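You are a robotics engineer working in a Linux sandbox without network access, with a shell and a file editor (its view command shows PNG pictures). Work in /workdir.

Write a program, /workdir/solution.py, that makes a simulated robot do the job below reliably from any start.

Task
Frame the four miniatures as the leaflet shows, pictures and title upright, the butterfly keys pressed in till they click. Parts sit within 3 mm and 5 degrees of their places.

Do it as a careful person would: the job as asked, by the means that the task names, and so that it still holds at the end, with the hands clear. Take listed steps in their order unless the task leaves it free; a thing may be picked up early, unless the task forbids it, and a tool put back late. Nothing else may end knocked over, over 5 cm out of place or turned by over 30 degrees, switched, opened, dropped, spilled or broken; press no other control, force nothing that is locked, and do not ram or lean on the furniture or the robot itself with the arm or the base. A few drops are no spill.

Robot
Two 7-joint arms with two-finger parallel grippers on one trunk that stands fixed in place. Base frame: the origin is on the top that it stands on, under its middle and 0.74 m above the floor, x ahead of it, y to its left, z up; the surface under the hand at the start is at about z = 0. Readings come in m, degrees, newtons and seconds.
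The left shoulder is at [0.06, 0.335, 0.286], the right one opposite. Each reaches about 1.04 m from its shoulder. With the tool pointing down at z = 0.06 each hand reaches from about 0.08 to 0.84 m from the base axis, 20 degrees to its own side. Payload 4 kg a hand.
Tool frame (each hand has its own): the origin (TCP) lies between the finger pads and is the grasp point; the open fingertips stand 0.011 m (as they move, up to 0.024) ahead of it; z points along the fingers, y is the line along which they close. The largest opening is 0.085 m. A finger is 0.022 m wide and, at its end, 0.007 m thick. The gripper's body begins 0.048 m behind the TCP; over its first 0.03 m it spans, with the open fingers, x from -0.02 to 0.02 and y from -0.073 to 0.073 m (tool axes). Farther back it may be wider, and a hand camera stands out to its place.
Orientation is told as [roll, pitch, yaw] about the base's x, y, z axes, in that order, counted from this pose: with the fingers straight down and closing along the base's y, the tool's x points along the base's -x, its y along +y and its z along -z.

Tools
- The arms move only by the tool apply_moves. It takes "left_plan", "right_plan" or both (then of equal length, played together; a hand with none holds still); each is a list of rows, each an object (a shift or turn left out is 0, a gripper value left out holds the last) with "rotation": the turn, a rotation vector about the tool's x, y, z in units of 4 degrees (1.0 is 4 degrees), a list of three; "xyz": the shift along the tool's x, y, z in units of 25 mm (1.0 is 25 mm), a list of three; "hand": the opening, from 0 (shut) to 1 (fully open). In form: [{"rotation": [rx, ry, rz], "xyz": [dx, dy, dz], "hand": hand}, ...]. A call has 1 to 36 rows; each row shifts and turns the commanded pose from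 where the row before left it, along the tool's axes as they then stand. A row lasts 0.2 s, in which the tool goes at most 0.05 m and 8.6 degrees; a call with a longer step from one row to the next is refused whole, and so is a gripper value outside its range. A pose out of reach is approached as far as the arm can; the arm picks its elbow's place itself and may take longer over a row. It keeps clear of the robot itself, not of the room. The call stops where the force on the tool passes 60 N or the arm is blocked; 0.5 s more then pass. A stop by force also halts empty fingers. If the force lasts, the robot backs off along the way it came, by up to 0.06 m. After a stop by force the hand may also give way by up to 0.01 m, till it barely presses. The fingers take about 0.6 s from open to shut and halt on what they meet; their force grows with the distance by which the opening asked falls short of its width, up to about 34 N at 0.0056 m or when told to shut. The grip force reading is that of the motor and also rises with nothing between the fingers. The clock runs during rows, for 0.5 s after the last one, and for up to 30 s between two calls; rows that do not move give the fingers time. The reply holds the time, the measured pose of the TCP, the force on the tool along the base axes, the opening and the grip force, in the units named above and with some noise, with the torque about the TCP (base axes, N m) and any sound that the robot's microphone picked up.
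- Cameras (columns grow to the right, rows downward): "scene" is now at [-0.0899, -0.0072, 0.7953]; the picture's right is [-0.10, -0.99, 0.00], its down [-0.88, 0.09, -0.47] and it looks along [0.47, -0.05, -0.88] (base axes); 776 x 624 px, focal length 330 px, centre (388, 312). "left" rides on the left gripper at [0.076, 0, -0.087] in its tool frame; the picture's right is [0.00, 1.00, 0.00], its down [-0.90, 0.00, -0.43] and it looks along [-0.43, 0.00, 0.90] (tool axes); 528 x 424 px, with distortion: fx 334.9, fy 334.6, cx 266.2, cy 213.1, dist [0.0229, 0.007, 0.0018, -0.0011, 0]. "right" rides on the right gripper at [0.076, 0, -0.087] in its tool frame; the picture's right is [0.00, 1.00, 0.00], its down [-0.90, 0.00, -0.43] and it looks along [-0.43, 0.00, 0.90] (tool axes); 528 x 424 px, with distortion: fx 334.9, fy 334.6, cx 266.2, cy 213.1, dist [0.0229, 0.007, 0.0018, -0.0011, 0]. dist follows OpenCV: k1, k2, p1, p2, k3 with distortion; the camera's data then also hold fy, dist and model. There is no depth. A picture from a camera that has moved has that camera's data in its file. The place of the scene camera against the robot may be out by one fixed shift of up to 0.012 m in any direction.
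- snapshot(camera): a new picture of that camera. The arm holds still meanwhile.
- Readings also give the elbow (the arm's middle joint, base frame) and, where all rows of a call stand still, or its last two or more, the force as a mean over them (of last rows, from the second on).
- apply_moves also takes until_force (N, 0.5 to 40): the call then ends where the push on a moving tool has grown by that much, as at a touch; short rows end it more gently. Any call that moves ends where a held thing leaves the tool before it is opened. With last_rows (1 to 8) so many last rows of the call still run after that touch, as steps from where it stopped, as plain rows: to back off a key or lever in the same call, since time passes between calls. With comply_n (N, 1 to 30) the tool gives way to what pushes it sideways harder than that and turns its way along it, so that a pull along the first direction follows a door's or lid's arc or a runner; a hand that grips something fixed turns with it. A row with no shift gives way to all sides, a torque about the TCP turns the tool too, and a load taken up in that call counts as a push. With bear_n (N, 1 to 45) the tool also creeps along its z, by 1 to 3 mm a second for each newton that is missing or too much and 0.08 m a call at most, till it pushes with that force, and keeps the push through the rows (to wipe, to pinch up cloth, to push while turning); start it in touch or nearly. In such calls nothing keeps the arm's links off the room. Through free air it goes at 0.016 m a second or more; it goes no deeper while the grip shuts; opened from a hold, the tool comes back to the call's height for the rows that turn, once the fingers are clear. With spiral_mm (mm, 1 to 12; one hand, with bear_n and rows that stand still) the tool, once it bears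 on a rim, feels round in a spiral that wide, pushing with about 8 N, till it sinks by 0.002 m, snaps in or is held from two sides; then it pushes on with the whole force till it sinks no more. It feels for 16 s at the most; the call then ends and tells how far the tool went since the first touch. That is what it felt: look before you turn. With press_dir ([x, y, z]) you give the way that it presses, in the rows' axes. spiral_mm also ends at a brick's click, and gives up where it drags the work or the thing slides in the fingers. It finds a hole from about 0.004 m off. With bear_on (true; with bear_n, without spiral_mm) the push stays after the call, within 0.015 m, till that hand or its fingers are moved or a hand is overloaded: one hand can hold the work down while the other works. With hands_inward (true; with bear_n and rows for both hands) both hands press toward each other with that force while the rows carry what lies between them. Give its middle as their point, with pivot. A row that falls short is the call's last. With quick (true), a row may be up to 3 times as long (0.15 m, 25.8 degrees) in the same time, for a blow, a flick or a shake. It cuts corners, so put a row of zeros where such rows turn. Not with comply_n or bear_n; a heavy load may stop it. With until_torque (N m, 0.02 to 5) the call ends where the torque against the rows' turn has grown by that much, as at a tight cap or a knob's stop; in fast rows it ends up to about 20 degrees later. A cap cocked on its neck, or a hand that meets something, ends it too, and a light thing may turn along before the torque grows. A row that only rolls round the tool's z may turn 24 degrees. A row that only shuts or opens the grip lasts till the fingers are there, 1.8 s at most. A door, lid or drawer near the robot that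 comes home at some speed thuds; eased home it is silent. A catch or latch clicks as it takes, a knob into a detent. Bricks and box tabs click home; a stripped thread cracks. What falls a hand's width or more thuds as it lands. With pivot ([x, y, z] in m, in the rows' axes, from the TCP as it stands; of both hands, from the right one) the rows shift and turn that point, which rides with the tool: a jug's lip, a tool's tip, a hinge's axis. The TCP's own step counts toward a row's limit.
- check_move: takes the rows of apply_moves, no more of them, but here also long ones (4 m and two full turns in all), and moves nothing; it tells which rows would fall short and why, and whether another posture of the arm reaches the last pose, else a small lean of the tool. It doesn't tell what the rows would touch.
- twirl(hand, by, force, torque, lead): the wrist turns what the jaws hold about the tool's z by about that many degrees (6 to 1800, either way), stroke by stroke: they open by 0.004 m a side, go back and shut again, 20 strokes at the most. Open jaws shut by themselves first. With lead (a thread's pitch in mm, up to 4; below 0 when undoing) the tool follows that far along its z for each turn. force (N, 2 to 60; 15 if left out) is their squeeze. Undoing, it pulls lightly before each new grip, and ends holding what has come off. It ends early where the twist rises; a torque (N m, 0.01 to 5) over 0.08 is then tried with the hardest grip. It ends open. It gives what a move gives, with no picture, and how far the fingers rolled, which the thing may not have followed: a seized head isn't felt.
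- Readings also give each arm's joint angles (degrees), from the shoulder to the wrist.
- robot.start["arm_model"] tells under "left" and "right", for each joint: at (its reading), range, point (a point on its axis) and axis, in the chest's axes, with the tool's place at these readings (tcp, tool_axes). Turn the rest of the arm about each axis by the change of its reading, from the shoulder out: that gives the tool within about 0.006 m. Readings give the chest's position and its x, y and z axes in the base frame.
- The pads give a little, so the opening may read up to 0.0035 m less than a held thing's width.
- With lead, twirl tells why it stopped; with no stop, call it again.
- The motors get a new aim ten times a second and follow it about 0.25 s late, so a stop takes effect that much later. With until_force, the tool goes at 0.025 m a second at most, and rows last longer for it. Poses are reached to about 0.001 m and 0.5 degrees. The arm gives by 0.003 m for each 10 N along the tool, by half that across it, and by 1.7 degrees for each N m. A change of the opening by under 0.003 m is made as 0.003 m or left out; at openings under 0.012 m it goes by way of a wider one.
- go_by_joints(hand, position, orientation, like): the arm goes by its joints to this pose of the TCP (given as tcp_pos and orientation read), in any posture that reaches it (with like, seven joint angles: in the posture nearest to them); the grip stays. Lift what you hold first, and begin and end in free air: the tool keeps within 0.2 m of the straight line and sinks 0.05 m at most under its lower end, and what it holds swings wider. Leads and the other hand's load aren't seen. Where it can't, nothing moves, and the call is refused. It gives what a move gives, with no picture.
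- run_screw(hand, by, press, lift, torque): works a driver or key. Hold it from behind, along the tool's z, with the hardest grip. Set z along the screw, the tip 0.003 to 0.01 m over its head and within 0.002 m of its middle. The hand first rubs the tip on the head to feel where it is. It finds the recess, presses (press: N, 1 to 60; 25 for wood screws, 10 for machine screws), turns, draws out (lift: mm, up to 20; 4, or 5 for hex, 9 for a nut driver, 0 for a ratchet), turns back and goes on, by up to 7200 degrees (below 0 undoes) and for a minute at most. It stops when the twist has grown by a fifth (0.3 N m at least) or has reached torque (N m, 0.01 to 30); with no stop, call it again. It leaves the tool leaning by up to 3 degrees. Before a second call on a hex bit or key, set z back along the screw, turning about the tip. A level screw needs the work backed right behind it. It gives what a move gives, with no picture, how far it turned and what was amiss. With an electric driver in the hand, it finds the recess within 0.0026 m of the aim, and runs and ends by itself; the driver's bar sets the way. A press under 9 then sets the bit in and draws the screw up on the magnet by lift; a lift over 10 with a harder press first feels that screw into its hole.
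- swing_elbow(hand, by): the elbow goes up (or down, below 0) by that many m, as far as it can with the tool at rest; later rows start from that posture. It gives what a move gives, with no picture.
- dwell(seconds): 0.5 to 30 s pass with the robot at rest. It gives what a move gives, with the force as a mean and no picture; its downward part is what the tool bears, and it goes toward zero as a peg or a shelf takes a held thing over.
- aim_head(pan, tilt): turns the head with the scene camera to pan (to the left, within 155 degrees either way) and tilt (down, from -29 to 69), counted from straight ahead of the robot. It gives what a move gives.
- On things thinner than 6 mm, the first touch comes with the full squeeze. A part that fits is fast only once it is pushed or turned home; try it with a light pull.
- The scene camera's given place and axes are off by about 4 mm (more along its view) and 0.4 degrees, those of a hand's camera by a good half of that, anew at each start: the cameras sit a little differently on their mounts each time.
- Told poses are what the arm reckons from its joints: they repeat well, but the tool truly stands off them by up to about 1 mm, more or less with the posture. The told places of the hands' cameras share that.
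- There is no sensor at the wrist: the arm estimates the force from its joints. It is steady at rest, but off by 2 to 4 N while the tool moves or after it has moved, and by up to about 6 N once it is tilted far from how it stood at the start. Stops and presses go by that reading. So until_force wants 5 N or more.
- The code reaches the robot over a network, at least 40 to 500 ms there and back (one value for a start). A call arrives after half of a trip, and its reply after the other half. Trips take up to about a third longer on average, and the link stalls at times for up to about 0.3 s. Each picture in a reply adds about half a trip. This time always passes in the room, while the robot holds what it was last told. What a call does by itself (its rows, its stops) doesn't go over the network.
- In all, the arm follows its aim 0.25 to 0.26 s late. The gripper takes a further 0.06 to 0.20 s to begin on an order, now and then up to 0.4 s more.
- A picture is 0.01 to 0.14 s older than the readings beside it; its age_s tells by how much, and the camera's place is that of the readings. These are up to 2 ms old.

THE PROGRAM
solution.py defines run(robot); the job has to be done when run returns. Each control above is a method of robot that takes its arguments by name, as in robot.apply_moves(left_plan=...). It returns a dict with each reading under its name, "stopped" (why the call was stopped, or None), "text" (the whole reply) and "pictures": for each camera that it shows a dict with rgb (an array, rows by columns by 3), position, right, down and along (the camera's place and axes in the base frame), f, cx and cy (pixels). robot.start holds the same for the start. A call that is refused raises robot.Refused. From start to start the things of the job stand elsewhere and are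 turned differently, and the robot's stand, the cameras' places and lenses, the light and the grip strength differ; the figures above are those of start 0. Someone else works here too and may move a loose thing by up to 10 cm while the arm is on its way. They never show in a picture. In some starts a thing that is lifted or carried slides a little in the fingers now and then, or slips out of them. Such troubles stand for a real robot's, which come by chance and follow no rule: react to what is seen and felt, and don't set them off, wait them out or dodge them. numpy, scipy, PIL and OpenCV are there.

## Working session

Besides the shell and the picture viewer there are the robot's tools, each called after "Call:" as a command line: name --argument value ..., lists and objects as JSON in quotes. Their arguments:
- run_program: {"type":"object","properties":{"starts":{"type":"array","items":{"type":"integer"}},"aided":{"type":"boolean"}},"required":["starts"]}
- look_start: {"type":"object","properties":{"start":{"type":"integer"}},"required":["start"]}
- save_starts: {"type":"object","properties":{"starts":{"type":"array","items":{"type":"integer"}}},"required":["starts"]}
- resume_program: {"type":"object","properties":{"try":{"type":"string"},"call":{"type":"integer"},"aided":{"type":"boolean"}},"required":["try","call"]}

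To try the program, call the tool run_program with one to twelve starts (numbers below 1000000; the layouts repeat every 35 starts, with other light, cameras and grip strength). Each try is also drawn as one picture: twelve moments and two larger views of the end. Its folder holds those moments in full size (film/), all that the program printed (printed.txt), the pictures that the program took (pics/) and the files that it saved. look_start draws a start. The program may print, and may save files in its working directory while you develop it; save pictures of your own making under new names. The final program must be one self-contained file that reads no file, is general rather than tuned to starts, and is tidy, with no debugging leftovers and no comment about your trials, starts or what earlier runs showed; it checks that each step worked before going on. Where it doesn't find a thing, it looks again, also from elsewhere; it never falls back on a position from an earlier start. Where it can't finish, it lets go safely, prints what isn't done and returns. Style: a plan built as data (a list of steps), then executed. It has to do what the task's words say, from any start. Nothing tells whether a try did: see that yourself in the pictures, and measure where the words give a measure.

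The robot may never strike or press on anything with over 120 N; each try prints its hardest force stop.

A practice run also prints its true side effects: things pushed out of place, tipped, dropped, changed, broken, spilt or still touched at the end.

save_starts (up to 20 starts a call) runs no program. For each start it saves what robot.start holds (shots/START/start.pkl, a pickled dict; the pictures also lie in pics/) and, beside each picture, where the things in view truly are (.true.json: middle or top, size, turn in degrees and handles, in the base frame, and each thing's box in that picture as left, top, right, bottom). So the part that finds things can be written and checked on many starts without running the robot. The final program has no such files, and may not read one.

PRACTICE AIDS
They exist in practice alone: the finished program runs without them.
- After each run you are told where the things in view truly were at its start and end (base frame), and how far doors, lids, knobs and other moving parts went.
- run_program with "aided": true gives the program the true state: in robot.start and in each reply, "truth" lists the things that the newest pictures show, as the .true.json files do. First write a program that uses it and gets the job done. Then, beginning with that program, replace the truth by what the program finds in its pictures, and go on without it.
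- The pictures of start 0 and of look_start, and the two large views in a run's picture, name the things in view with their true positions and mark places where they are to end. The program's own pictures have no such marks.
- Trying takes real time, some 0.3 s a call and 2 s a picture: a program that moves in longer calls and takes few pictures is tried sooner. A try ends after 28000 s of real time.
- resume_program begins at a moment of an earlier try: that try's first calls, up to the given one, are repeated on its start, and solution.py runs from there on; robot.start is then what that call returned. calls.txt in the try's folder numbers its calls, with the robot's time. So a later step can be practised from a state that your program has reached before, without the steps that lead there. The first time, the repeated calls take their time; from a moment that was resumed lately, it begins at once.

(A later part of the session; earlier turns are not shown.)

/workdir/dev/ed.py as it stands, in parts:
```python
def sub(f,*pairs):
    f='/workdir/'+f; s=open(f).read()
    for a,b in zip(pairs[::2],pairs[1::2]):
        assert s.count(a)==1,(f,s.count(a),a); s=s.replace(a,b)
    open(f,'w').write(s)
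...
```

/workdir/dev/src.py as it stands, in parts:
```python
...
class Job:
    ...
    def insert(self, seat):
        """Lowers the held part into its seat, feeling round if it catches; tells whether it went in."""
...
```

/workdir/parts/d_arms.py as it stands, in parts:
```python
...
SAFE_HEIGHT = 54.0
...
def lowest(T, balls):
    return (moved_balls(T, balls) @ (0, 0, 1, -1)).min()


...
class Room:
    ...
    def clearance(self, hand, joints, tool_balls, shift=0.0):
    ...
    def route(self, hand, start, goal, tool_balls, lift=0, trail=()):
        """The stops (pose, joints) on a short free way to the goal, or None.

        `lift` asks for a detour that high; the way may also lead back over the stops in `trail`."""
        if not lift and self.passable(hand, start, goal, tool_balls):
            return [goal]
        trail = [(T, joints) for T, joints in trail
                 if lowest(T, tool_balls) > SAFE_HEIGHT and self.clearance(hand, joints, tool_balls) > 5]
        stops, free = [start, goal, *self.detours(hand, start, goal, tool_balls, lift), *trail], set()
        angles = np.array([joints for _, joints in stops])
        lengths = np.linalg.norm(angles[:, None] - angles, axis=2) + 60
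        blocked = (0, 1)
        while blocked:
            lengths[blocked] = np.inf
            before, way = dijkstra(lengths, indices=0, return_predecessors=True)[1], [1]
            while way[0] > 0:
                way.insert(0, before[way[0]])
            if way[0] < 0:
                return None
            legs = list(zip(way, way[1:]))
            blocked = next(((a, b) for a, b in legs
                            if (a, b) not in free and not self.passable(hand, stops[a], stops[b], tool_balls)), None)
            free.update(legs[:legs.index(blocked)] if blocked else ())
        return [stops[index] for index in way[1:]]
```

```bash
cd /workdir; python3 - <<'E'
import sys; sys.path.insert(0,'dev')
from ed import sub
sub('parts/d_arms.py','''        trail = [(T, joints) for T, joints in trail
                 if lowest(T, tool_balls) > SAFE_HEIGHT and self.clearance(hand, joints, tool_balls) > 5]''',
'''        trail = [(T, joints) for T, joints in trail if abs(joints - start[1]).max() > 12
                 and lowest(T, tool_balls) > SAFE_HEIGHT and self.clearance(hand, joints, tool_balls) > 5]''')
E
python3 dev/build.py; cat dev/build.py; cat dev/util.py | head -80; ls runs/030_start178/pics | wc -l; grep -n "snapshot" runs/030_start178/log.txt | tail -4
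```

```text
1785 lines
import glob,sys
src=''.join(open(f).read() for f in sorted(glob.glob('/workdir/parts/*.py'))).rstrip()+'\n'
open('/workdir/dev/src.py','w').write(src)
if len(sys.argv)>1:
    if sys.argv[1]=='dev': src+='\n\n'+''.join(open('/workdir/dev/'+f).read() for f in ['hooks.py']+sys.argv[2:])
    open('/workdir/solution.py','w').write(src)
print(src.count('\n'),'lines')
import sys,json,pickle,glob,os,time
sys.path.insert(0,'/workdir/dev')
import numpy as np,cv2
np.set_printoptions(precision=2,suppress=True,linewidth=200)
import src as S
from src import *
def loadpic(f):
    p=json.load(open(f[:-4]+'.json')); p['rgb']=cv2.imread(f)[...,::-1].copy(); return p
def vec(T):
    return np.r_[T[:3,3],Rotation.from_matrix(T[:3,:3]).as_euler('xyz',degrees=True)]
def truth(s):
    T={}
    for f in glob.glob(f'/workdir/shots/{s}/pics/*.true.json'):
        for t in json.load(open(f))['things']: T[(t['name'],tuple(t['centre']))]=t
    return list(T.values())
def tpose(t):
    return pose(t['centre'][0]*1000,t['centre'][1]*1000,t['foot_top_z'][0]*1000,yaw=t['yaw']+(45 if 'key' in t['name'] else 0))
def overlay(view,items,scale=2,crop=None):
    im=cv2.resize(view.image[...,::-1].astype(np.uint8),None,fx=scale,fy=scale,interpolation=cv2.INTER_CUBIC)
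    m=cv2.resize(view.free,None,fx=scale,fy=scale,interpolation=cv2.INTER_NEAREST)
    cs,_=cv2.findContours(m,cv2.RETR_LIST,cv2.CHAIN_APPROX_SIMPLE); cv2.drawContours(im,cs,-1,(255,0,255),1)
    for shape,T,col in items:
        P,_,w=shape.edges(carry(inv(T),view.pose[:3,3]))
        for p in (view.project(carry(T,P))+.5)*scale-.5: cv2.circle(im,(int(round(p[0])),int(round(p[1]))),1 if scale>1 else 0,col,-1)
    if crop is not None:
        (x,y),r=crop; x=int(x*scale);y=int(y*scale); r=int(r*scale)
        im=cv2.copyMakeBorder(im,r,r,r,r,0)[max(y,0):max(y,0)+2*r,max(x,0):max(x,0)+2*r]
    return im
def montage(ims,cols,f='/tmp/m.png'):
    h=max(i.shape[0] for i in ims); w=max(i.shape[1] for i in ims)
    W=np.zeros((h*((len(ims)+cols-1)//cols),w*cols,3),np.uint8)
    for i,im in enumerate(ims): W[h*(i//cols):h*(i//cols)+im.shape[0],w*(i%cols):w*(i%cols)+im.shape[1]]=im
    cv2.imwrite(f,W)
def mkshape(spec):
    if isinstance(spec,str): return getattr(S,spec)
    if isinstance(spec,tuple): return Round(*spec[1])
    return Group((mkshape(m),T) for m,T in spec)
class Run:
    """A try's folder: its calls, pictures (by hook call number) and fits."""
    def __init__(s,name):
        s.dir='/workdir/runs/'+name; s.log=pickle.load(open(s.dir+'/log.pkl','rb')); s.fits=pickle.load(open(s.dir+'/fits.pkl','rb'))
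        snaps=[(n,kw['camera']) for n,name,kw,r in s.log if name=='snapshot']
        files=sorted(f for f in glob.glob(s.dir+'/pics/*.png') if not os.path.basename(f).startswith('000'))
        files.sort(key=lambda f:int(os.path.basename(f).split('_')[0]))
        s.file=dict(zip([n for n,c in snaps][::-1],files[::-1]))
    def view(s,fit):
        v=View(loadpic(s.file[fit['n']]),fit['cam']); v.free=np.unpackbits(fit['free'])[:v.free.size].reshape(v.free.shape).copy(); return v
    def reading(s,n):
        return [r for m,name,kw,r in s.log if m<=n and isinstance(r,dict) and 'left_tcp_pos' in r][-1]
    def tool(s,n):
        h=[kw['camera'] for m,name,kw,r in s.log if m==n][0]; r=s.reading(n)
        return pose(*(1000*np.array(r[h+'_tcp_pos'])),*r[h+'_orientation'])@DOWN
def crops(R,items,r=70,scale=3,cols=4,f='/tmp/m.png'):
    """items: (call n, base point or None)"""
    ims=[]
    for n,pt in items:
        fs=[q for q in R.fits if n in q['ns']]
        v=View(loadpic(R.file[n]),fs[0]['cams'][fs[0]['ns'].index(n)] if fs else told_pose(loadpic(R.file[n])))
        c=v.project(np.array([pt],float))[0] if pt is not None else (264,212)
        im=overlay(v,[],scale,(c,r)).copy(); cv2.putText(im,str(n),(4,18),0,0.6,(255,255,255),2); ims.append(im)
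    if f: montage(ims,cols,f)
    return ims
def truths(R,n,name):
    r=[r for m,nm,kw,r in R.log if m==n][0]
    return [(t['centre'],t['yaw'],t['tilt'],t['foot_top_z']) for t in r.get('truth',[]) if name in t['name']]
def kind_of(t):
    n=t['name']
    if 'key' in n: return S.KEYS
    if 'plate' in n: return S.TITLE
    if 'mould' in n: return S.MOULDINGS
    for c,k in S.MINIATURES.items():
        if 'mini' in n and c in n: return k
def pictures(names,who=None):
    """(run, n, view, truth list) for each hand picture that has a fit."""
    for name in names:
        R=Run(name); done=set(); L={n:(nm,kw,r) for n,nm,kw,r in R.log}
        for f in R.fits:
            if f['n'] in done or L[f['n']][1].get('camera') not in('left','right') or (who and f['who'] not in who): continue
            done.add(f['n']); yield R,f['n'],R.view(f),L[f['n']][2].get('truth',[]),f['who']
136
528:253 snapshot right
530:255 snapshot right
552:257 snapshot right
554:259 snapshot right
```

View /workdir/runs/030_start178/pics/300_right.png

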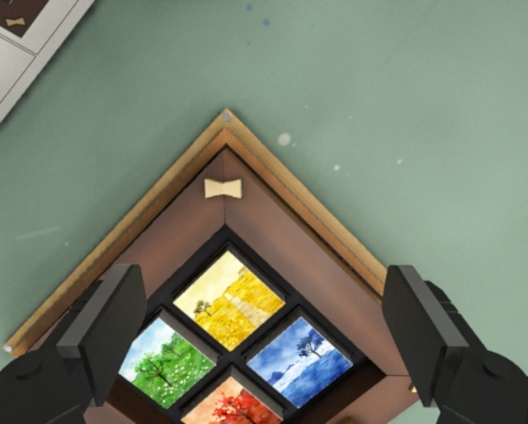

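```bash
cd /workdir; python3 dev/build.py dev; python3 dev/smoke.py 2>&1 | grep -v UNDEFINED | head -5; python3 dev/build.py final; cp solution.py dev/final_v2.py; python3 -c "import ast;ast.parse(open('solution.py').read())"; awk 'length>120' solution.py | wc -l; grep -n -i "open(\|truth\|pickle\|debug\|start [0-9]" solution.py; python3 -m pyflakes solution.py 2>&1 | head; sed -n 1,215p solution.py
python3 - <<'E'
import cv2,glob,numpy as np
fs=sorted(glob.glob('/workdir/runs/030_start178/pics/*.png'),key=lambda f:int(f.split('/')[-1].split('_')[0]))[-4:]
im=[cv2.imread(f) for f in fs]; cv2.imwrite('/tmp/m.png',np.vstack([np.hstack(im[:2]),np.hstack(im[2:])]))
E
```

```text
1841 lines
167 {'right_face', 'lying', 'resting', 'held_pose'}
     fit held moulding [298.33, -58.6, 61.39, 0.19, -0.16, -90.01] d [2.68, -0.07, -1.59, -0.01, -0.06, -0.11] sup 0.78 seen 0.58
butterfly key 13 left cost 24 [ 176. -150.    5.   70.    0.  -90.] 0.3s
butterfly key 13 left cost 19 [440. 216.   5.  70.   0.   0.] 0.1s
butterfly key 12.4 left cost 18 [ 164. -270.    6.   70.    0.   90.] 0.4s
1785 lines
0
python3.13: No module named pyflakes
"""Frames the four miniatures: pictures, mouldings, butterfly keys and title plate.

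Lengths are in mm and angles in degrees; a pose is a 4 x 4 matrix in the robot's base frame.
A part's own frame has its origin under its middle, x along its length and y towards the top
of its picture or title.  The board's frame has its origin on the middle of the frame back and
y towards the leaflet; the bench's frame lies straight under it.
"""
import contextlib
import functools
import itertools
import math
from dataclasses import dataclass, replace

import cv2
import numpy as np
from scipy.optimize import least_squares, linear_sum_assignment
from scipy.sparse.csgraph import dijkstra
from scipy.spatial.transform import Rotation


# ---------------------------------------------------------------- poses

def pose(x=0.0, y=0.0, z=0.0, roll=0.0, pitch=0.0, yaw=0.0):
    sr, sp, sy = (math.sin(math.radians(a)) for a in (roll, pitch, yaw))
    cr, cp, cy = (math.cos(math.radians(a)) for a in (roll, pitch, yaw))
    return np.array([[cy * cp, cy * sp * sr - sy * cr, cy * sp * cr + sy * sr, x],
                     [sy * cp, sy * sp * sr + cy * cr, sy * sp * cr - cy * sr, y],
                     [-sp, cp * sr, cp * cr, z],
                     [0.0, 0.0, 0.0, 1.0]])


def inv(T):
    out = np.eye(4)
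    out[:3, :3] = T[:3, :3].T
    out[:3, 3] = -T[:3, :3].T @ T[:3, 3]
    return out


def carry(T, points):
    return np.asarray(points, float) @ T[:3, :3].T + T[:3, 3]


def raised(T, height):
    return pose(z=height) @ T


def quarter_turns(T):
    return [T @ pose(yaw=turn) for turn in (0, 90, 180, 270)]


def yaw_of(T):
    return math.degrees(math.atan2(T[1, 0], T[0, 0]))


def lean_of(T):
    return math.degrees(math.acos(np.clip(T[2, 2], -1, 1)))


def turn_between(A, B):
    """The rotation vector, in A's axes, that takes A's orientation to B's."""
    return np.degrees(Rotation.from_matrix(A[:3, :3].T @ B[:3, :3]).as_rotvec())


def apart(A, B):
    """Distance and angle between two poses."""
    return np.linalg.norm(A[:3, 3] - B[:3, 3]), np.linalg.norm(turn_between(A, B))


def between(A, B, share):
    out = np.eye(4)
    out[:3, :3] = A[:3, :3] @ Rotation.from_rotvec(np.radians(turn_between(A, B)) * share).as_matrix()
    out[:3, 3] = A[:3, 3] + (B[:3, 3] - A[:3, 3]) * share
    return out


def nearest_on(path, point):
    """The pose on a chain of poses that lies nearest to a point."""
    poses = [between(A, B, share) for A, B in zip(path, path[1:]) for share in np.linspace(0, 1, 13)]
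    return min(poses, key=lambda T: math.dist(T[:3, 3], point))


def box(xs, ys, zs):
    return np.array(list(itertools.product(xs, ys, zs)), float)


def rectangle(length, width):
    return np.array([(-1, -1), (1, -1), (1, 1), (-1, 1)]) * (length / 2, width / 2)


# ---------------------------------------------------------------- shapes

class Prism:
    """An upright solid with a counter-clockwise outline, seen by its edges.

    Its foot may be smaller than its top by `chamfer`.  `profile` gives an uneven top as (distances
    from the middle, heights)."""

    def __init__(self, outline, height, spacing, foot_weight=0.3, chamfer=0.0, profile=None, most=200):
        self.outline, self.height, self.foot_weight = np.array(outline, float), height, foot_weight
        self.half = abs(self.outline).max(axis=0)
        self.radius = np.linalg.norm(self.outline, axis=1).max()
        points, along = [], []
        for a, b in zip(self.outline, np.roll(self.outline, -1, axis=0)):
            length = np.linalg.norm(b - a)
            for s in np.linspace(1.3, length - 1.3, min(most, max(2, round(length / spacing)))):
                x, y = a + (b - a) * s / length
                points.append([x, y, np.interp(abs(x), *profile) if profile else height])
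                along.append([*((b - a) / length), 0.0])
        self.points, self.along = np.array(points), np.array(along)
        self.outward = np.cross(self.along, (0, 0, 1))
        self.feet = self.points * (1, 1, 0) - chamfer * self.outward
        hull = cv2.convexHull(self.outline.astype(np.float32))
        self.exposed = np.array([cv2.pointPolygonTest(hull, (p[0], p[1]), True) < 3.2 for p in points])
        self.corners = np.array([(x, y, z) for x, y in hull[:, 0] for z in (0, height)])
        grid = box(*(np.arange(-half, half, max(1.5, self.radius / 25)) for half in self.half), [height])
        self.face = grid[self.depth(grid) > 1.2]

    def depth(self, points):
        """How far inside the outline each point lies; below zero outside."""
        contour = self.outline.astype(np.float32)
        return np.array([cv2.pointPolygonTest(contour, (p[0], p[1]), True) for p in points])

    def edges(self, eye):
        """Points, directions and weights of the edges that show from `eye`."""
        sight = eye - self.points
        side_px = 335 * self.height * (sight * self.outward).sum(axis=1) / (sight ** 2).sum(axis=1)
        foot = (side_px > 3) & self.exposed & (self.foot_weight > 0)
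        weight = np.where((side_px > 0.5) & (side_px <= 3), 0.3, 1.0)
        return (np.vstack([self.points, self.feet[foot]]), np.vstack([self.along, self.along[foot]]),
                np.concatenate([weight, np.full(foot.sum(), self.foot_weight)]))


class Round:
    """A peg or pin, given as rings of (radius, height) and seen by its silhouette."""

    def __init__(self, *rings):
        self.rings = np.array(rings, float)
        angles = np.radians(np.arange(0, 360, 22.5))
        self.outward = np.column_stack([np.cos(angles), np.sin(angles)])

    def edges(self, eye):
        shear = self.outward @ (-eye[:2] / eye[2])
        ring = self.rings[np.argmax(self.rings[:, 0] + np.outer(shear, self.rings[:, 1]), axis=1)]
        along = np.column_stack([-self.outward[:, 1], self.outward[:, 0], np.zeros(len(ring))])
        return np.column_stack([self.outward * ring[:, :1], ring[:, 1]]), along, np.ones(len(ring))


class Group:
    """Several shapes, each with its pose."""

    def __init__(self, members):
        self.members = list(members)

    def edges(self, eye):
        found = [(T, *shape.edges(carry(inv(T), eye))) for shape, T in self.members]
        return (np.vstack([carry(T, points) for T, points, _, _ in found]),
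                np.vstack([along @ T[:3, :3].T for T, _, along, _ in found]),
                np.concatenate([weight for _, _, _, weight in found]))


def mirrored(right_half):
    return list(right_half) + [(-x, y) for x, y in reversed(right_half)]


def butterfly(length, width, waist):
    upper = [(length / 2, width / 2), (0, waist / 2), (-length / 2, width / 2)]
    return upper + [(-x, -y) for x, y in upper]


MINIATURE = Prism(rectangle(56, 56), 12, 3.0)
MOULDING = Prism(mirrored([(111.4, -16), (98.7, -3.3), (93.0, -13.1), (83.5, -3.8), (93.4, 2.0), (79.4, 16)]), 22, 3.0)
MOULDING_ON_SHORT_SIDE = Prism(rectangle(222.8, 22), 32, 3.0)
MOULDING_ON_LONG_SIDE = Prism(rectangle(222.8, 22), 32, 3.0, profile=((79.4, 111.4), (32, 0)))
MOULDING_TOP = Prism(MOULDING.outline, 22, 1.5, foot_weight=0)
KEY = Prism(butterfly(22, 12.3, 6.0), 13, 1.2, chamfer=0.7)
KEY_UPSIDE_DOWN = Prism(butterfly(20.6, 10.8, 4.7), 13, 1.2, chamfer=-0.7)
KEY_ON_SIDE = Prism(rectangle(22, 12.8), 12.4, 1.2, foot_weight=0, profile=((0, 11), (9.3, 12.4)))
KEY_ON_END = Prism(rectangle(12.6, 12.6), 22, 1.0, foot_weight=0)
RECESS = Prism(butterfly(23, 13.4, 7), 9.5, 1.0, foot_weight=0)
PLATE = Prism(rectangle(76, 18), 9, 2.0)
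PLATE_ON_SIDE = Prism(rectangle(76, 9), 18, 2.0, foot_weight=0.6)
JIG_BASE = Prism(rectangle(259, 259), 6, 6.0, foot_weight=0)
JIG_RIM = Prism(rectangle(241.6, 241.6), 12, 6.0, foot_weight=0)
BOARD = Prism(rectangle(224, 224), 15, 6.0, foot_weight=0)
LEAFLET_FOOT = Prism(rectangle(420, 24), 0, 8.0)
LEAFLET = np.array([(x, -12 + 142 * up, 265 * up) for x in np.linspace(-210, 210, 22) for up in np.linspace(0, 1, 16)])
PEG = Round((3, 0), (3, 7), (2, 9))
PEGS = [side @ pose(x, -96) for side in quarter_turns(pose()) for x in (-50, 50)]
PINS = [(Round((1.5, 31)), pose(x)) for x in (-31, 31)]
HOLES = Group((Round((2.5, PLATE.height)), T) for _, T in PINS)
# What is measured of a part in the fingers stresses the features that fix it along the jaws.
IN_HAND = {MINIATURE: MINIATURE,
           MOULDING: Prism(MOULDING.outline, 22, 1.5, most=50),
           KEY: Prism(KEY.outline, 13, 1.2, foot_weight=1, chamfer=0.7),
           PLATE: Group([(PLATE, pose()), (HOLES, pose())])}

# A colour is one or more ranges of log(R/G), log(B/G) and log(G), each counted from the bench's own colour.
ANY = (-9, 9)
GLARE = ((0.05, 0.50), (-1.1, 0.14), (0.06, 9))
COLOURS = {
    'green': [((-9, -0.10), (-9, -0.28), ANY)],
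    'yellow': [((0.10, 0.60), (-9, -0.80), (-0.1, 9)), ((0.0, 0.25), (-9, -0.2), (0.03, 9))],
    'red': [((0.72, 9), (-9, 0.15), ANY), ((0.55, 9), (-0.45, 0.15), (-0.4, 9))],
    'blue': [((-9, 0.10), (0.25, 9), (-1.0, 9))],
    'dark wood': [((0.24, 0.85), (-0.32, 0.30), (-9, -0.12))],
    'pale wood': [((0.15, 0.48), (-0.40, 0.02), (-0.15, 9)), ((0.2, 0.45), (-0.40, -0.12), (-0.35, 9)), GLARE],
    'brass': [((0.17, 0.55), (-1.1, -0.30), (-0.55, 9)), GLARE],
    'black': [((-0.1, 0.35), (-0.1, 0.5), (-9, -0.45))],
    'paper': [((0.04, 0.35), (0.0, 0.35), (-0.05, 9))],
}


# ---------------------------------------------------------------- seeing

def told_pose(picture):
```

View /tmp/m.png

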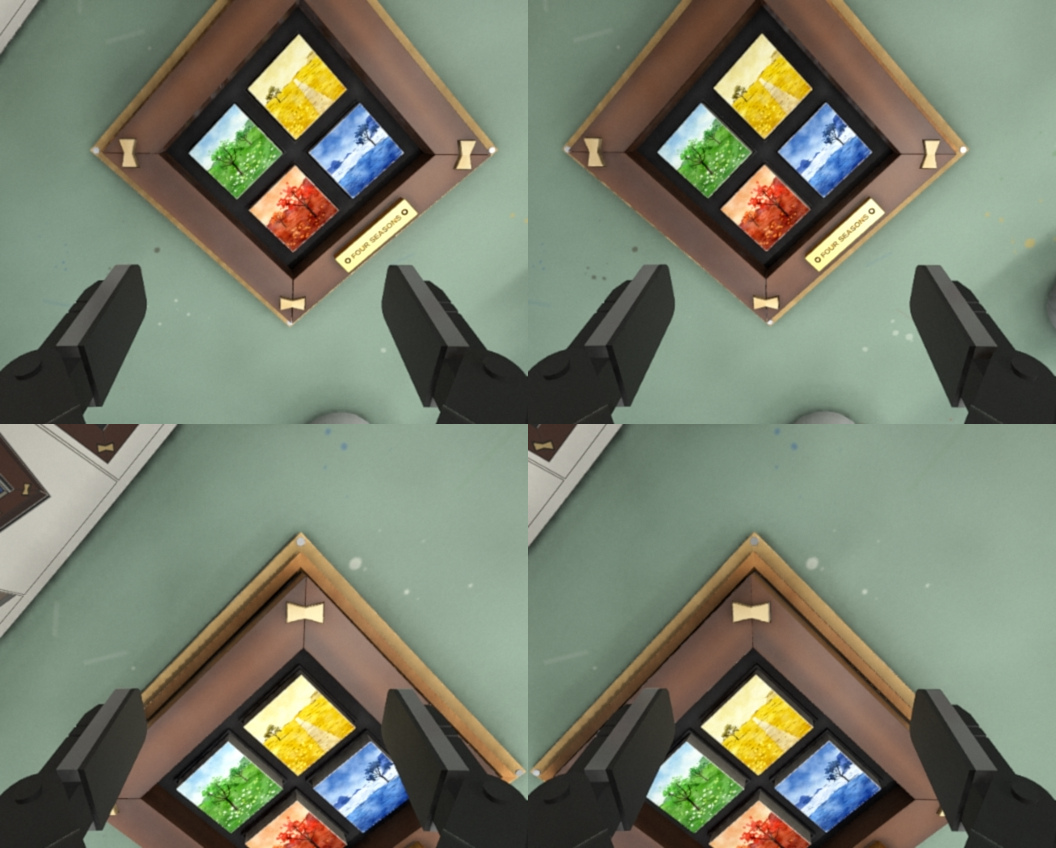

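Call:
run_program --starts '[32,33,34,4010,5131,6051,7013,8124,9257,12345,23458,34581]' --aided false

```text
start 32: the program ran to its end; ended at 782 s after 367 calls; force stops 0; side effects: none; picture: runs/031_start32/film.png
truly, at the start (base frame, m): green miniature painting middle [0.307, 0.099, 0.006], turned 61.0 degrees; yellow miniature painting middle [0.153, -0.2, 0.006], turned -17.0 degrees; red miniature painting middle [0.254, -0.237, 0.006], turned 170.0 degrees; blue miniature painting middle [0.414, 0.367, 0.006], turned 96.0 degrees; pinned moulding middle [0.249, -0.461, 0.016], turned -1.0 degrees; moulding middle [0.371, 0.213, 0.011], turned 23.0 degrees; moulding middle [0.239, -0.367, 0.011], turned -5.0 degrees; moulding middle [0.335, 0.305, 0.011], turned 0.0 degrees; title plate middle [0.409, -0.341, 0.005], turned 19.0 degrees; butterfly key middle [0.572, 0.195, 0.007], turned -32.0 degrees; butterfly key middle [0.145, 0.191, 0.007], turned 103.0 degrees; butterfly key middle [0.15, 0.084, 0.007], turned -17.0 degrees; butterfly key middle [0.196, -0.009, 0.007], turned 33.0 degrees; leaflet middle [0.652, -0.154, 0.133], turned -92.0 degrees; frame back middle [0.345, -0.07, 0.015], turned -90.0 degrees; shut pencil case middle [0.365, 0.485, 0.017], turned -82.0 degrees
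truly, at the end (base frame, m): green miniature painting middle [0.381, -0.033, 0.021], turned -90.0 degrees; yellow miniature painting middle [0.38, -0.106, 0.021], turned -90.0 degrees; red miniature painting middle [0.309, -0.033, 0.021], turned -90.0 degrees; blue miniature painting middle [0.308, -0.106, 0.021], turned -91.0 degrees; pinned moulding middle [0.248, -0.07, 0.031], turned -91.0 degrees; moulding middle [0.441, -0.07, 0.026], turned 90.0 degrees; moulding middle [0.344, -0.166, 0.026], turned 0.0 degrees; moulding middle [0.345, 0.026, 0.026], turned 180.0 degrees; title plate middle [0.248, -0.07, 0.042], turned -91.0 degrees; butterfly key middle [0.247, -0.166, 0.034], turned -91.0 degrees; butterfly key middle [0.249, 0.027, 0.034], turned 0.0 degrees; butterfly key middle [0.44, -0.165, 0.034], turned 0.0 degrees; sketchbook middle [0.355, -0.625, 0.009], turned -95.0 degrees; shut pencil case middle [0.365, 0.485, 0.017], turned -82.0 degrees
fit the yellow miniature: the yellow miniature slipped out of the fingers
fit the blue miniature: the blue miniature slipped out of the fingers
fit the pinned moulding: the moulding slipped out of the fingers
fit the bottom right key: the butterfly key slipped out of the fingers
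fit the title plate: the title plate slipped out of the fingers
The miniatures are framed.

start 33: the program ran to its end; ended at 510 s after 259 calls; force stops 0; side effects: none; picture: runs/031_start33/film.png
truly, at the start (base frame, m): green miniature painting middle [0.328, 0.1, 0.006], turned 96.0 degrees; yellow miniature painting middle [0.222, -0.272, 0.006], turned 34.0 degrees; red miniature painting middle [0.513, -0.166, 0.006], turned 103.0 degrees; blue miniature painting middle [0.5, 0.237, 0.006], turned 165.0 degrees; pinned moulding middle [0.35, -0.493, 0.016], turned -2.0 degrees; moulding middle [0.322, 0.227, 0.011], turned 2.0 degrees; moulding middle [0.381, -0.428, 0.011], turned -5.0 degrees; moulding middle [0.302, 0.301, 0.011], turned 179.0 degrees; title plate middle [0.548, -0.481, 0.005], turned 126.0 degrees; butterfly key middle [0.193, 0.114, 0.007], turned -67.0 degrees; butterfly key middle [0.126, 0.188, 0.007], turned -38.0 degrees; butterfly key middle [0.115, 0.138, 0.007], turned 18.0 degrees; butterfly key middle [0.116, -0.022, 0.007], turned 165.0 degrees; leaflet middle [0.669, -0.07, 0.133], turned -90.0 degrees; frame back middle [0.345, -0.07, 0.015], turned -90.0 degrees; shut pencil case middle [0.365, 0.485, 0.017], turned -82.0 degrees
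truly, at the end (base frame, m): green miniature painting middle [0.381, -0.034, 0.021], turned -90.0 degrees; yellow miniature painting middle [0.381, -0.107, 0.021], turned -90.0 degrees; red miniature painting middle [0.31, -0.034, 0.021], turned -90.0 degrees; blue miniature painting middle [0.309, -0.106, 0.021], turned -90.0 degrees; pinned moulding middle [0.249, -0.07, 0.031], turned -90.0 degrees; moulding middle [0.345, -0.166, 0.026], turned 0.0 degrees; moulding middle [0.441, -0.071, 0.026], turned 90.0 degrees; moulding middle [0.346, 0.026, 0.026], turned 180.0 degrees; title plate middle [0.249, -0.07, 0.042], turned -90.0 degrees; butterfly key middle [0.25, 0.026, 0.034], turned 0.0 degrees; butterfly key middle [0.249, -0.166, 0.034], turned -91.0 degrees; sketchbook middle [0.355, -0.625, 0.009], turned -95.0 degrees; shut pencil case middle [0.365, 0.485, 0.017], turned -82.0 degrees
The miniatures are framed.

start 34: the program ran to its end; ended at 2671 s after 1268 calls; force stops 0; side effects: none; picture: runs/031_start34/film.png
truly, at the start (base frame, m): green miniature painting middle [0.379, 0.144, 0.006], turned -93.0 degrees; yellow miniature painting middle [0.46, -0.249, 0.006], turned -26.0 degrees; red miniature painting middle [0.169, -0.18, 0.006], turned -136.0 degrees; blue miniature painting middle [0.486, 0.155, 0.006], turned 13.0 degrees; pinned moulding middle [0.331, -0.493, 0.016], turned -8.0 degrees; moulding middle [0.316, 0.227, 0.011], turned -5.0 degrees; moulding middle [0.279, -0.336, 0.011], turned -5.0 degrees; moulding middle [0.435, 0.329, 0.011], turned -18.0 degrees; title plate middle [0.636, -0.379, 0.005], turned 62.0 degrees; butterfly key middle [0.428, 0.078, 0.007], turned 164.0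 degrees; butterfly key middle [0.101, 0.051, 0.007], turned 127.0 degrees; butterfly key middle [0.492, -0.179, 0.007], turned 101.0 degrees; butterfly key middle [0.493, -0.039, 0.007], turned 81.0 degrees; leaflet middle [0.645, -0.093, 0.133], turned -93.0 degrees; frame back middle [0.345, -0.07, 0.015], turned -90.0 degrees; shut pencil case middle [0.365, 0.485, 0.017], turned -82.0 degrees
truly, at the end (base frame, m): green miniature painting middle [0.381, -0.034, 0.021], turned -90.0 degrees; yellow miniature painting middle [0.381, -0.106, 0.021], turned -90.0 degrees; red miniature painting middle [0.309, -0.035, 0.021], turned -90.0 degrees; blue miniature painting middle [0.309, -0.106, 0.021], turned -90.0 degrees; pinned moulding middle [0.249, -0.07, 0.031], turned -90.0 degrees; moulding middle [0.346, -0.166, 0.026], turned 0.0 degrees; moulding middle [0.442, -0.07, 0.026], turned 90.0 degrees; moulding middle [0.345, 0.026, 0.026], turned -180.0 degrees; title plate middle [0.636, -0.379, 0.005], turned 62.0 degrees; butterfly key middle [0.418, -0.135, 0.024], turned 128.0 degrees; butterfly key middle [0.442, -0.166, 0.034], turned 0.0 degrees; butterfly key middle [0.249, 0.026, 0.034], turned 179.0 degrees; butterfly key middle [0.442, 0.026, 0.034], turned 90.0 degrees; sketchbook middle [0.355, -0.625, 0.009], turned -95.0 degrees; shut pencil case middle [0.365, 0.485, 0.017], turned -82.0 degrees
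fit the top right key: the butterfly key slipped out of the fingers
fit the bottom right key: no butterfly key is to be found within reach
fit the bottom right key: no butterfly key is to be found within reach
fit the bottom right key: no butterfly key is to be found within reach
fit the bottom right key: no butterfly key is to be found within reach
fit the bottom right key: no butterfly key is to be found within reach
fit the bottom right key: no butterfly key is to be found within reach
fit the bottom right key: no butterfly key is to be found within reach
fit the bottom right key: no butterfly key is to be found within reach
Not done: fit the bottom right key; press the bottom right key; fit the title plate; look over the frame

start 4010: the program ran to its end; ended at 799 s after 317 calls; force stops 0; side effects: none; picture: runs/031_start4010/film.png
truly, at the start (base frame, m): green miniature painting middle [0.103, -0.017, 0.006], turned 68.0 degrees; yellow miniature painting middle [0.399, -0.531, 0.006], turned 38.0 degrees; red miniature painting middle [0.251, -0.463, 0.006], turned -105.0 degrees; blue miniature painting middle [0.351, -0.095, 0.006], turned -127.0 degrees; pinned moulding middle [0.541, -0.653, 0.016], turned 173.0 degrees; moulding middle [0.382, 0.045, 0.011], turned -14.0 degrees; moulding middle [0.197, -0.558, 0.011], turned -165.0 degrees; moulding middle [0.432, 0.163, 0.011], turned 178.0 degrees; title plate middle [0.579, -0.586, 0.005], turned 9.0 degrees; butterfly key middle [0.247, 0.134, 0.007], turned -173.0 degrees; butterfly key middle [0.215, -0.072, 0.007], turned -163.0 degrees; butterfly key middle [0.504, -0.211, 0.007], turned 75.0 degrees; frame back middle [0.345, -0.27, 0.015], turned -90.0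 degrees; sketchbook middle [0.355, -0.825, 0.009], turned -95.0 degrees; leaflet middle [0.648, -0.314, 0.133], turned -89.0 degrees; masking tape roll middle [0.675, -0.84, 0.012], turned -90.0 degrees
truly, at the end (base frame, m): green miniature painting middle [0.38, -0.234, 0.021], turned -90.0 degrees; yellow miniature painting middle [0.38, -0.306, 0.021], turned -90.0 degrees; red miniature painting middle [0.308, -0.234, 0.021], turned -90.0 degrees; blue miniature painting middle [0.308, -0.306, 0.021], turned -90.0 degrees; pinned moulding middle [0.248, -0.269, 0.031], turned -90.0 degrees; moulding middle [0.344, -0.365, 0.026], turned 0.0 degrees; moulding middle [0.344, -0.173, 0.026], turned -180.0 degrees; moulding middle [0.44, -0.269, 0.026], turned 90.0 degrees; title plate middle [0.248, -0.269, 0.042], turned -90.0 degrees; butterfly key middle [0.44, -0.365, 0.034], turned -180.0 degrees; butterfly key middle [0.248, -0.365, 0.034], turned 90.0 degrees; butterfly key middle [0.248, -0.173, 0.034], turned -180.0 degrees; sketchbook middle [0.355, -0.825, 0.009], turned -95.0 degrees
fit the right moulding: the moulding is no longer where it was
The miniatures are framed.

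start 5131: the program ran to its end; ended at 625 s after 277 calls; force stops 0; side effects: none; picture: runs/031_start5131/film.png
truly, at the start (base frame, m): green miniature painting middle [0.358, 0.162, 0.006], turned -94.0 degrees; yellow miniature painting middle [0.616, 0.054, 0.006], turned -73.0 degrees; red miniature painting middle [0.6, -0.09, 0.006], turned -60.0 degrees; blue miniature painting middle [0.251, 0.149, 0.006], turned 17.0 degrees; pinned moulding middle [0.821, -0.039, 0.016], turned 104.0 degrees; moulding middle [0.147, -0.023, 0.011], turned 86.0 degrees; moulding middle [0.712, -0.073, 0.011], turned 104.0 degrees; moulding middle [0.251, -0.266, 0.011], turned 23.0 degrees; title plate middle [0.625, 0.167, 0.005], turned -98.0 degrees; butterfly key middle [0.401, -0.164, 0.007], turned 17.0 degrees; butterfly key middle [0.219, -0.015, 0.007], turned -142.0 degrees; butterfly key middle [0.272, -0.152, 0.007], turned 59.0 degrees; butterfly key middle [0.205, 0.036, 0.007], turned 9.0 degrees; leaflet middle [0.42, 0.319, 0.133], turned 0.0 degrees; frame back middle [0.42, -0.005, 0.015], turned 0.0 degrees
truly, at the end (base frame, m): green miniature painting middle [0.385, 0.03, 0.021], turned 0.0 degrees; yellow miniature painting middle [0.457, 0.031, 0.021], turned 0.0 degrees; red miniature painting middle [0.384, -0.041, 0.021], turned 0.0 degrees; blue miniature painting middle [0.456, -0.041, 0.021], turned 0.0 degrees; pinned moulding middle [0.42, -0.101, 0.031], turned 0.0 degrees; moulding middle [0.421, 0.091, 0.026], turned -180.0 degrees; moulding middle [0.324, -0.005, 0.026], turned -90.0 degrees; moulding middle [0.516, -0.005, 0.026], turned 90.0 degrees; title plate middle [0.42, -0.102,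 0.042], turned 0.0 degrees; butterfly key middle [0.516, -0.102, 0.034], turned 0.0 degrees; butterfly key middle [0.325, 0.091, 0.034], turned -180.0 degrees; butterfly key middle [0.324, -0.101, 0.034], turned 91.0 degrees; butterfly key middle [0.517, 0.091, 0.034], turned -91.0 degrees; leaflet middle [0.42, 0.319, 0.133], turned 0.0 degrees; frame back middle [0.42, -0.005, 0.015], turned 0.0 degrees
fit the top moulding: the moulding is no longer where it was
The miniatures are framed.

start 6051: the program ran to its end; ended at 536 s after 273 calls; force stops 0; side effects: none; picture: runs/031_start6051/film.png
truly, at the start (base frame, m): green miniature painting middle [0.103, 0.091, 0.006], turned 89.0 degrees; yellow miniature painting middle [0.242, -0.292, 0.006], turned -60.0 degrees; red miniature painting middle [0.347, -0.245, 0.006], turned -53.0 degrees; blue miniature painting middle [0.52, 0.142, 0.006], turned 163.0 degrees; pinned moulding middle [0.333, -0.462, 0.016], turned 168.0 degrees; moulding middle [0.169, 0.242, 0.011], turned 178.0 degrees; moulding middle [0.244, -0.386, 0.011], turned 2.0 degrees; moulding middle [0.423, 0.363, 0.011], turned -176.0 degrees; title plate middle [0.571, -0.482, 0.005], turned -50.0 degrees; butterfly key middle [0.361, 0.144, 0.007], turned -170.0 degrees; butterfly key middle [0.385, 0.215, 0.007], turned -80.0 degrees; butterfly key middle [0.15, -0.15, 0.007], turned 7.0 degrees; butterfly key middle [0.413, 0.138, 0.007], turned 48.0 degrees; leaflet middle [0.622, -0.188, 0.133], turned -76.0 degrees; frame back middle [0.345, -0.07, 0.015], turned -90.0 degrees; shut pencil case middle [0.365, 0.485, 0.017], turned -82.0 degrees
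truly, at the end (base frame, m): green miniature painting middle [0.381, -0.034, 0.021], turned -90.0 degrees; yellow miniature painting middle [0.381, -0.107, 0.021], turned -90.0 degrees; red miniature painting middle [0.309, -0.034, 0.021], turned -90.0 degrees; blue miniature painting middle [0.309, -0.106, 0.021], turned -90.0 degrees; pinned moulding middle [0.249, -0.07, 0.031], turned -90.0 degrees; moulding middle [0.345, 0.026, 0.026], turned -180.0 degrees; moulding middle [0.345, -0.166, 0.026], turned 0.0 degrees; moulding middle [0.441, -0.07, 0.026], turned 90.0 degrees; title plate middle [0.249, -0.07, 0.042], turned -90.0 degrees; butterfly key middle [0.249, 0.026, 0.034], turned -180.0 degrees; butterfly key middle [0.249, -0.166, 0.034], turned 90.0 degrees; butterfly key middle [0.441, -0.166, 0.034], turned 0.0 degrees; sketchbook middle [0.355, -0.625, 0.009], turned -95.0 degrees; shut pencil case middle [0.365, 0.485, 0.017], turned -82.0 degrees
fit the green miniature: the green miniature is no longer where it was
The miniatures are framed.

start 7013: the program ran to its end; ended at 575 s after 269 calls; force stops 0; side effects: none; picture: runs/031_start7013/film.png
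truly, at the start (base frame, m): green miniature painting middle [0.32, -0.075, 0.006], turned -87.0 degrees; yellow miniature painting middle [0.234, -0.437, 0.006], turned 78.0 degrees; red miniature painting middle [0.499, -0.46, 0.006], turned 138.0 degrees; blue miniature painting middle [0.499, -0.089, 0.006], turned -8.0 degrees; pinned moulding middle [0.179, -0.663, 0.016], turned -166.0 degrees; moulding middle [0.401, 0.055, 0.011], turned 11.0 degrees; moulding middle [0.193, -0.52, 0.011], turned 174.0 degrees; moulding middle [0.441, 0.16, 0.011], turned -5.0 degrees; title plate middle [0.464, -0.583, 0.005], turned -114.0 degrees; butterfly key middle [0.155, -0.154, 0.007], turned -146.0 degrees; butterfly key middle [0.155, -0.062, 0.007], turned -145.0 degrees; butterfly key middle [0.561, -0.018, 0.007], turned 8.0 degrees; butterfly key middle [0.137, -0.009, 0.007], turned 105.0 degrees; sketchbook middle [0.355, -0.825, 0.009], turned -95.0 degrees; frame back middle [0.345, -0.27, 0.015], turned -90.0 degrees; leaflet middle [0.666, -0.311, 0.133], turned -89.0 degrees
truly, at the end (base frame, m): green miniature painting middle [0.381, -0.234, 0.021], turned -91.0 degrees; yellow miniature painting middle [0.381, -0.306, 0.021], turned -90.0 degrees; red miniature painting middle [0.309, -0.234, 0.021], turned -90.0 degrees; blue miniature painting middle [0.309, -0.306, 0.021], turned -90.0 degrees; pinned moulding middle [0.249, -0.27, 0.031], turned -90.0 degrees; moulding middle [0.344, -0.366, 0.026], turned 0.0 degrees; moulding middle [0.346, -0.174, 0.026], turned 180.0 degrees; moulding middle [0.441, -0.271, 0.026], turned 90.0 degrees; title plate middle [0.249, -0.27, 0.042], turned -90.0 degrees; butterfly key middle [0.248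, -0.366, 0.034], turned -90.0 degrees; butterfly key middle [0.25, -0.174, 0.034], turned 179.0 degrees; butterfly key middle [0.44, -0.366, 0.034], turned 0.0 degrees; sketchbook middle [0.355, -0.825, 0.009], turned -95.0 degrees
The miniatures are framed.

start 8124: the program ran to its end; ended at 1661 s after 1061 calls; force stops 0; side effects: none; picture: runs/031_start8124/film.png
truly, at the start (base frame, m): green miniature painting middle [0.356, 0.108, 0.006], turned -82.0 degrees; yellow miniature painting middle [0.352, -0.426, 0.006], turned 49.0 degrees; red miniature painting middle [0.514, -0.095, 0.006], turned 120.0 degrees; blue miniature painting middle [0.518, 0.042, 0.006], turned 74.0 degrees; pinned moulding middle [0.57, -0.42, 0.016], turned -120.0 degrees; moulding middle [0.279, 0.222, 0.011], turned 4.0 degrees; moulding middle [0.331, -0.338, 0.011], turned 6.0 degrees; moulding middle [0.34, 0.309, 0.011], turned -5.0 degrees; title plate middle [0.168, -0.231, 0.005], turned 144.0 degrees; butterfly key middle [0.205, 0.079, 0.007], turned 89.0 degrees; butterfly key middle [0.44, 0.162, 0.007], turned 162.0 degrees; butterfly key middle [0.549, 0.225, 0.007], turned -152.0 degrees; butterfly key middle [0.452, 0.383, 0.007], turned -32.0 degrees; frame back middle [0.345, -0.07, 0.015], turned -90.0 degrees; leaflet middle [0.669, -0.07, 0.133], turned -90.0 degrees; shut pencil case middle [0.365, 0.485, 0.017], turned -82.0 degrees
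truly, at the end (base frame, m): 
fit the yellow miniature: the yellow miniature is no longer where it was
fit the yellow miniature: the yellow miniature slipped out of the fingers
fit the yellow miniature: the yellow miniature slipped out of the fingers
fit the blue miniature: the blue miniature slipped out of the fingers
fit the blue miniature: no blue miniature is to be found within reach
fit the blue miniature: no blue miniature is to be found within reach
fit the blue miniature: no blue miniature is to be found within reach
fit the blue miniature: no blue miniature is to be found within reach
fit the blue miniature: no blue miniature is to be found within reach
fit the blue miniature: no blue miniature is to be found within reach
fit the blue miniature: no blue miniature is to be found within reach
Not done: fit the blue miniature; fit the pinned moulding; fit the right moulding; fit the top moulding; fit the left moulding; fit the top right key; press the top right key; fit the top left key; press the top left key; fit the bottom left key; press the bottom left key; fit the bottom right key; press the bottom right key; fit the title plate; look over the frame

start 9257: the program ran to its end; ended at 650 s after 280 calls; force stops 0; side effects: none; picture: runs/031_start9257/film.png
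truly, at the start (base frame, m): green miniature painting middle [0.126, 0.0, 0.006], turned 133.0 degrees; yellow miniature painting middle [0.296, -0.285, 0.006], turned -58.0 degrees; red miniature painting middle [0.514, -0.004, 0.006], turned -106.0 degrees; blue miniature painting middle [0.292, 0.38, 0.006], turned 18.0 degrees; pinned moulding middle [0.635, -0.445, 0.016], turned 51.0 degrees; moulding middle [0.391, 0.207, 0.011], turned 25.0 degrees; moulding middle [0.346, -0.422, 0.011], turned 22.0 degrees; moulding middle [0.335, 0.305, 0.011], turned 0.0 degrees; title plate middle [0.397, -0.289, 0.005], turned -115.0 degrees; butterfly key middle [0.322, 0.099, 0.007], turned 26.0 degrees; butterfly key middle [0.244, 0.095, 0.007], turned 133.0 degrees; butterfly key middle [0.117, 0.179, 0.007], turned -162.0 degrees; butterfly key middle [0.403, 0.111, 0.007], turned 178.0 degrees; leaflet middle [0.671, -0.064, 0.133], turned -90.0 degrees; frame back middle [0.345, -0.07, 0.015], turned -90.0 degrees; shut pencil case middle [0.365, 0.485, 0.017], turned -82.0 degrees
truly, at the end (base frame, m): green miniature painting middle [0.38, -0.035, 0.021], turned -90.0 degrees; yellow miniature painting middle [0.38, -0.106, 0.021], turned -90.0 degrees; red miniature painting middle [0.308, -0.034, 0.021], turned -90.0 degrees; blue miniature painting middle [0.309, -0.107, 0.021], turned -90.0 degrees; pinned moulding middle [0.248, -0.071, 0.031], turned -90.0 degrees; moulding middle [0.44, -0.071, 0.026], turned 90.0 degrees; moulding middle [0.344, 0.025, 0.026], turned 180.0 degrees; moulding middle [0.344, -0.167, 0.026], turned 0.0 degrees; title plate middle [0.248, -0.071, 0.042], turned -90.0 degrees; butterfly key middle [0.44, -0.166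, 0.034], turned 0.0 degrees; butterfly key middle [0.44, 0.025, 0.034], turned 90.0 degrees; butterfly key middle [0.248, 0.025, 0.034], turned 180.0 degrees; butterfly key middle [0.248, -0.167, 0.034], turned 90.0 degrees; sketchbook middle [0.355, -0.625, 0.009], turned -95.0 degrees; shut pencil case middle [0.365, 0.485, 0.017], turned -82.0 degrees
fit the red miniature: the red miniature is no longer where it was
fit the top moulding: the moulding slipped out of the fingers
The miniatures are framed.

start 12345: the program ran to its end; ended at 547 s after 274 calls; force stops 0; side effects: none; picture: runs/031_start12345/film.png
truly, at the start (base frame, m): green miniature painting middle [0.298, 0.164, 0.006], turned 27.0 degrees; yellow miniature painting middle [0.121, -0.225, 0.006], turned -140.0 degrees; red miniature painting middle [0.511, 0.031, 0.006], turned 81.0 degrees; blue miniature painting middle [0.503, 0.28, 0.006], turned 24.0 degrees; pinned moulding middle [0.239, -0.431, 0.016], turned -21.0 degrees; moulding middle [0.336, 0.242, 0.011], turned 5.0 degrees; moulding middle [0.312, -0.232, 0.011], turned 176.0 degrees; moulding middle [0.3, 0.325, 0.011], turned -170.0 degrees; title plate middle [0.607, -0.416, 0.005], turned 126.0 degrees; butterfly key middle [0.521, 0.11, 0.007], turned -74.0 degrees; butterfly key middle [0.489, 0.188, 0.007], turned -23.0 degrees; butterfly key middle [0.137, -0.002, 0.007], turned 31.0 degrees; butterfly key middle [0.173, -0.062, 0.007], turned -91.0 degrees; leaflet middle [0.664, -0.056, 0.133], turned -90.0 degrees; frame back middle [0.345, -0.07, 0.015], turned -90.0 degrees; shut pencil case middle [0.365, 0.485, 0.017], turned -82.0 degrees
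truly, at the end (base frame, m): green miniature painting middle [0.381, -0.034, 0.021], turned -91.0 degrees; yellow miniature painting middle [0.38, -0.106, 0.021], turned -90.0 degrees; red miniature painting middle [0.309, -0.034, 0.021], turned -90.0 degrees; blue miniature painting middle [0.308, -0.106, 0.021], turned -90.0 degrees; pinned moulding middle [0.249, -0.07, 0.031], turned -90.0 degrees; moulding middle [0.345, -0.166, 0.026], turned 0.0 degrees; moulding middle [0.345, 0.026, 0.026], turned -180.0 degrees; moulding middle [0.441, -0.071, 0.026], turned 90.0 degrees; title plate middle [0.249, -0.07, 0.042], turned -90.0 degrees; butterfly key middle [0.249, 0.026, 0.034], turned -1.0 degrees; butterfly key middle [0.249, -0.166, 0.034], turned -91.0 degrees; sketchbook middle [0.355, -0.625, 0.009], turned -95.0 degrees; shut pencil case middle [0.365, 0.485, 0.017], turned -82.0 degrees
fit the top moulding: the moulding is no longer where it was
The miniatures are framed.

start 23458: the program ran to its end; ended at 644 s after 264 calls; force stops 0; side effects: none; picture: runs/031_start23458/film.png
truly, at the start (base frame, m): green miniature painting middle [0.325, 0.11, 0.006], turned 139.0 degrees; yellow miniature painting middle [0.298, -0.363, 0.006], turned 43.0 degrees; red miniature painting middle [0.446, -0.361, 0.006], turned -47.0 degrees; blue miniature painting middle [0.177, 0.118, 0.006], turned 66.0 degrees; pinned moulding middle [0.358, -0.461, 0.016], turned 0.0 degrees; moulding middle [0.366, 0.201, 0.011], turned -2.0 degrees; moulding middle [0.188, -0.223, 0.011], turned 0.0 degrees; moulding middle [0.427, 0.278, 0.011], turned 5.0 degrees; title plate middle [0.393, -0.238, 0.005], turned 5.0 degrees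; butterfly key middle [0.152, 0.034, 0.007], turned 112.0 degrees; butterfly key middle [0.396, 0.119, 0.007], turned -156.0 degrees; butterfly key middle [0.192, -0.109, 0.007], turned -127.0 degrees; butterfly key middle [0.386, 0.386, 0.007], turned -68.0 degrees; leaflet middle [0.64, -0.13, 0.133], turned -84.0 degrees; frame back middle [0.345, -0.07, 0.015], turned -90.0 degrees; shut pencil case middle [0.365, 0.485, 0.017], turned -82.0 degrees
truly, at the end (base frame, m): green miniature painting middle [0.381, -0.034, 0.021], turned -90.0 degrees; yellow miniature painting middle [0.381, -0.107, 0.021], turned -90.0 degrees; red miniature painting middle [0.31, -0.034, 0.021], turned -90.0 degrees; blue miniature painting middle [0.31, -0.107, 0.021], turned -90.0 degrees; pinned moulding middle [0.249, -0.071, 0.031], turned -90.0 degrees; moulding middle [0.441, -0.07, 0.026], turned 90.0 degrees; moulding middle [0.345, -0.167, 0.026], turned 0.0 degrees; moulding middle [0.345, 0.026, 0.026], turned -180.0 degrees; title plate middle [0.25, -0.071, 0.042], turned -89.0 degrees; butterfly key middle [0.25, -0.167, 0.034], turned 90.0 degrees; butterfly key middle [0.249, 0.025, 0.034], turned 180.0 degrees; butterfly key middle [0.441, 0.026, 0.034], turned -90.0 degrees; butterfly key middle [0.441, -0.166, 0.034], turned -179.0 degrees; sketchbook middle [0.355, -0.625, 0.009], turned -95.0 degrees; shut pencil case middle [0.365, 0.485, 0.017], turned -82.0 degrees
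fit the top right key: the butterfly key is no longer where it was
The miniatures are framed.

start 34581: the program ran to its end; ended at 550 s after 259 calls; force stops 0; side effects: none; picture: runs/031_start34581/film.png
truly, at the start (base frame, m): green miniature painting middle [0.361, 0.131, 0.006], turned -83.0 degrees; yellow miniature painting middle [0.288, -0.281, 0.006], turned 32.0 degrees; red miniature painting middle [0.521, -0.171, 0.006], turned 84.0 degrees; blue miniature painting middle [0.475, 0.191, 0.006], turned 142.0 degrees; pinned moulding middle [0.293, -0.457, 0.016], turned 4.0 degrees; moulding middle [0.305, 0.239, 0.011], turned 1.0 degrees; moulding middle [0.313, -0.383, 0.011], turned 2.0 degrees; moulding middle [0.454, 0.313, 0.011], turned 2.0 degrees; title plate middle [0.424, -0.291, 0.005], turned 120.0 degrees; butterfly key middle [0.449, 0.259, 0.007], turned 3.0 degrees; butterfly key middle [0.09, 0.036, 0.007], turned 45.0 degrees; butterfly key middle [0.288, 0.148, 0.007], turned 137.0 degrees; butterfly key middle [0.528, 0.066, 0.007], turned -156.0 degrees; frame back middle [0.345, -0.07, 0.015], turned -90.0 degrees; leaflet middle [0.669, -0.07, 0.133], turned -90.0 degrees; shut pencil case middle [0.365, 0.485, 0.017], turned -82.0 degrees
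truly, at the end (base frame, m): green miniature painting middle [0.38, -0.035, 0.021], turned -90.0 degrees; yellow miniature painting middle [0.381, -0.107, 0.021], turned -90.0 degrees; red miniature painting middle [0.309, -0.034, 0.021], turned -90.0 degrees; blue miniature painting middle [0.309, -0.106, 0.021], turned -90.0 degrees; pinned moulding middle [0.249, -0.07, 0.031], turned -90.0 degrees; moulding middle [0.345, -0.166, 0.026], turned 0.0 degrees; moulding middle [0.441, -0.071, 0.026], turned 90.0 degrees; moulding middle [0.345, 0.026, 0.026], turned 180.0 degrees; title plate middle [0.249, -0.07, 0.042], turned -90.0 degrees; butterfly key middle [0.441, -0.167, 0.034], turned 0.0 degrees; butterfly key middle [0.441, 0.025, 0.034], turned 90.0 degrees; butterfly key middle [0.249, -0.166, 0.034], turned 89.0 degrees; butterfly key middle [0.249, 0.026, 0.034], turned -180.0 degrees; sketchbook middle [0.355, -0.625, 0.009], turned -95.0 degrees; shut pencil case middle [0.365, 0.485, 0.017], turned -82.0 degrees
The miniatures are framed.
```

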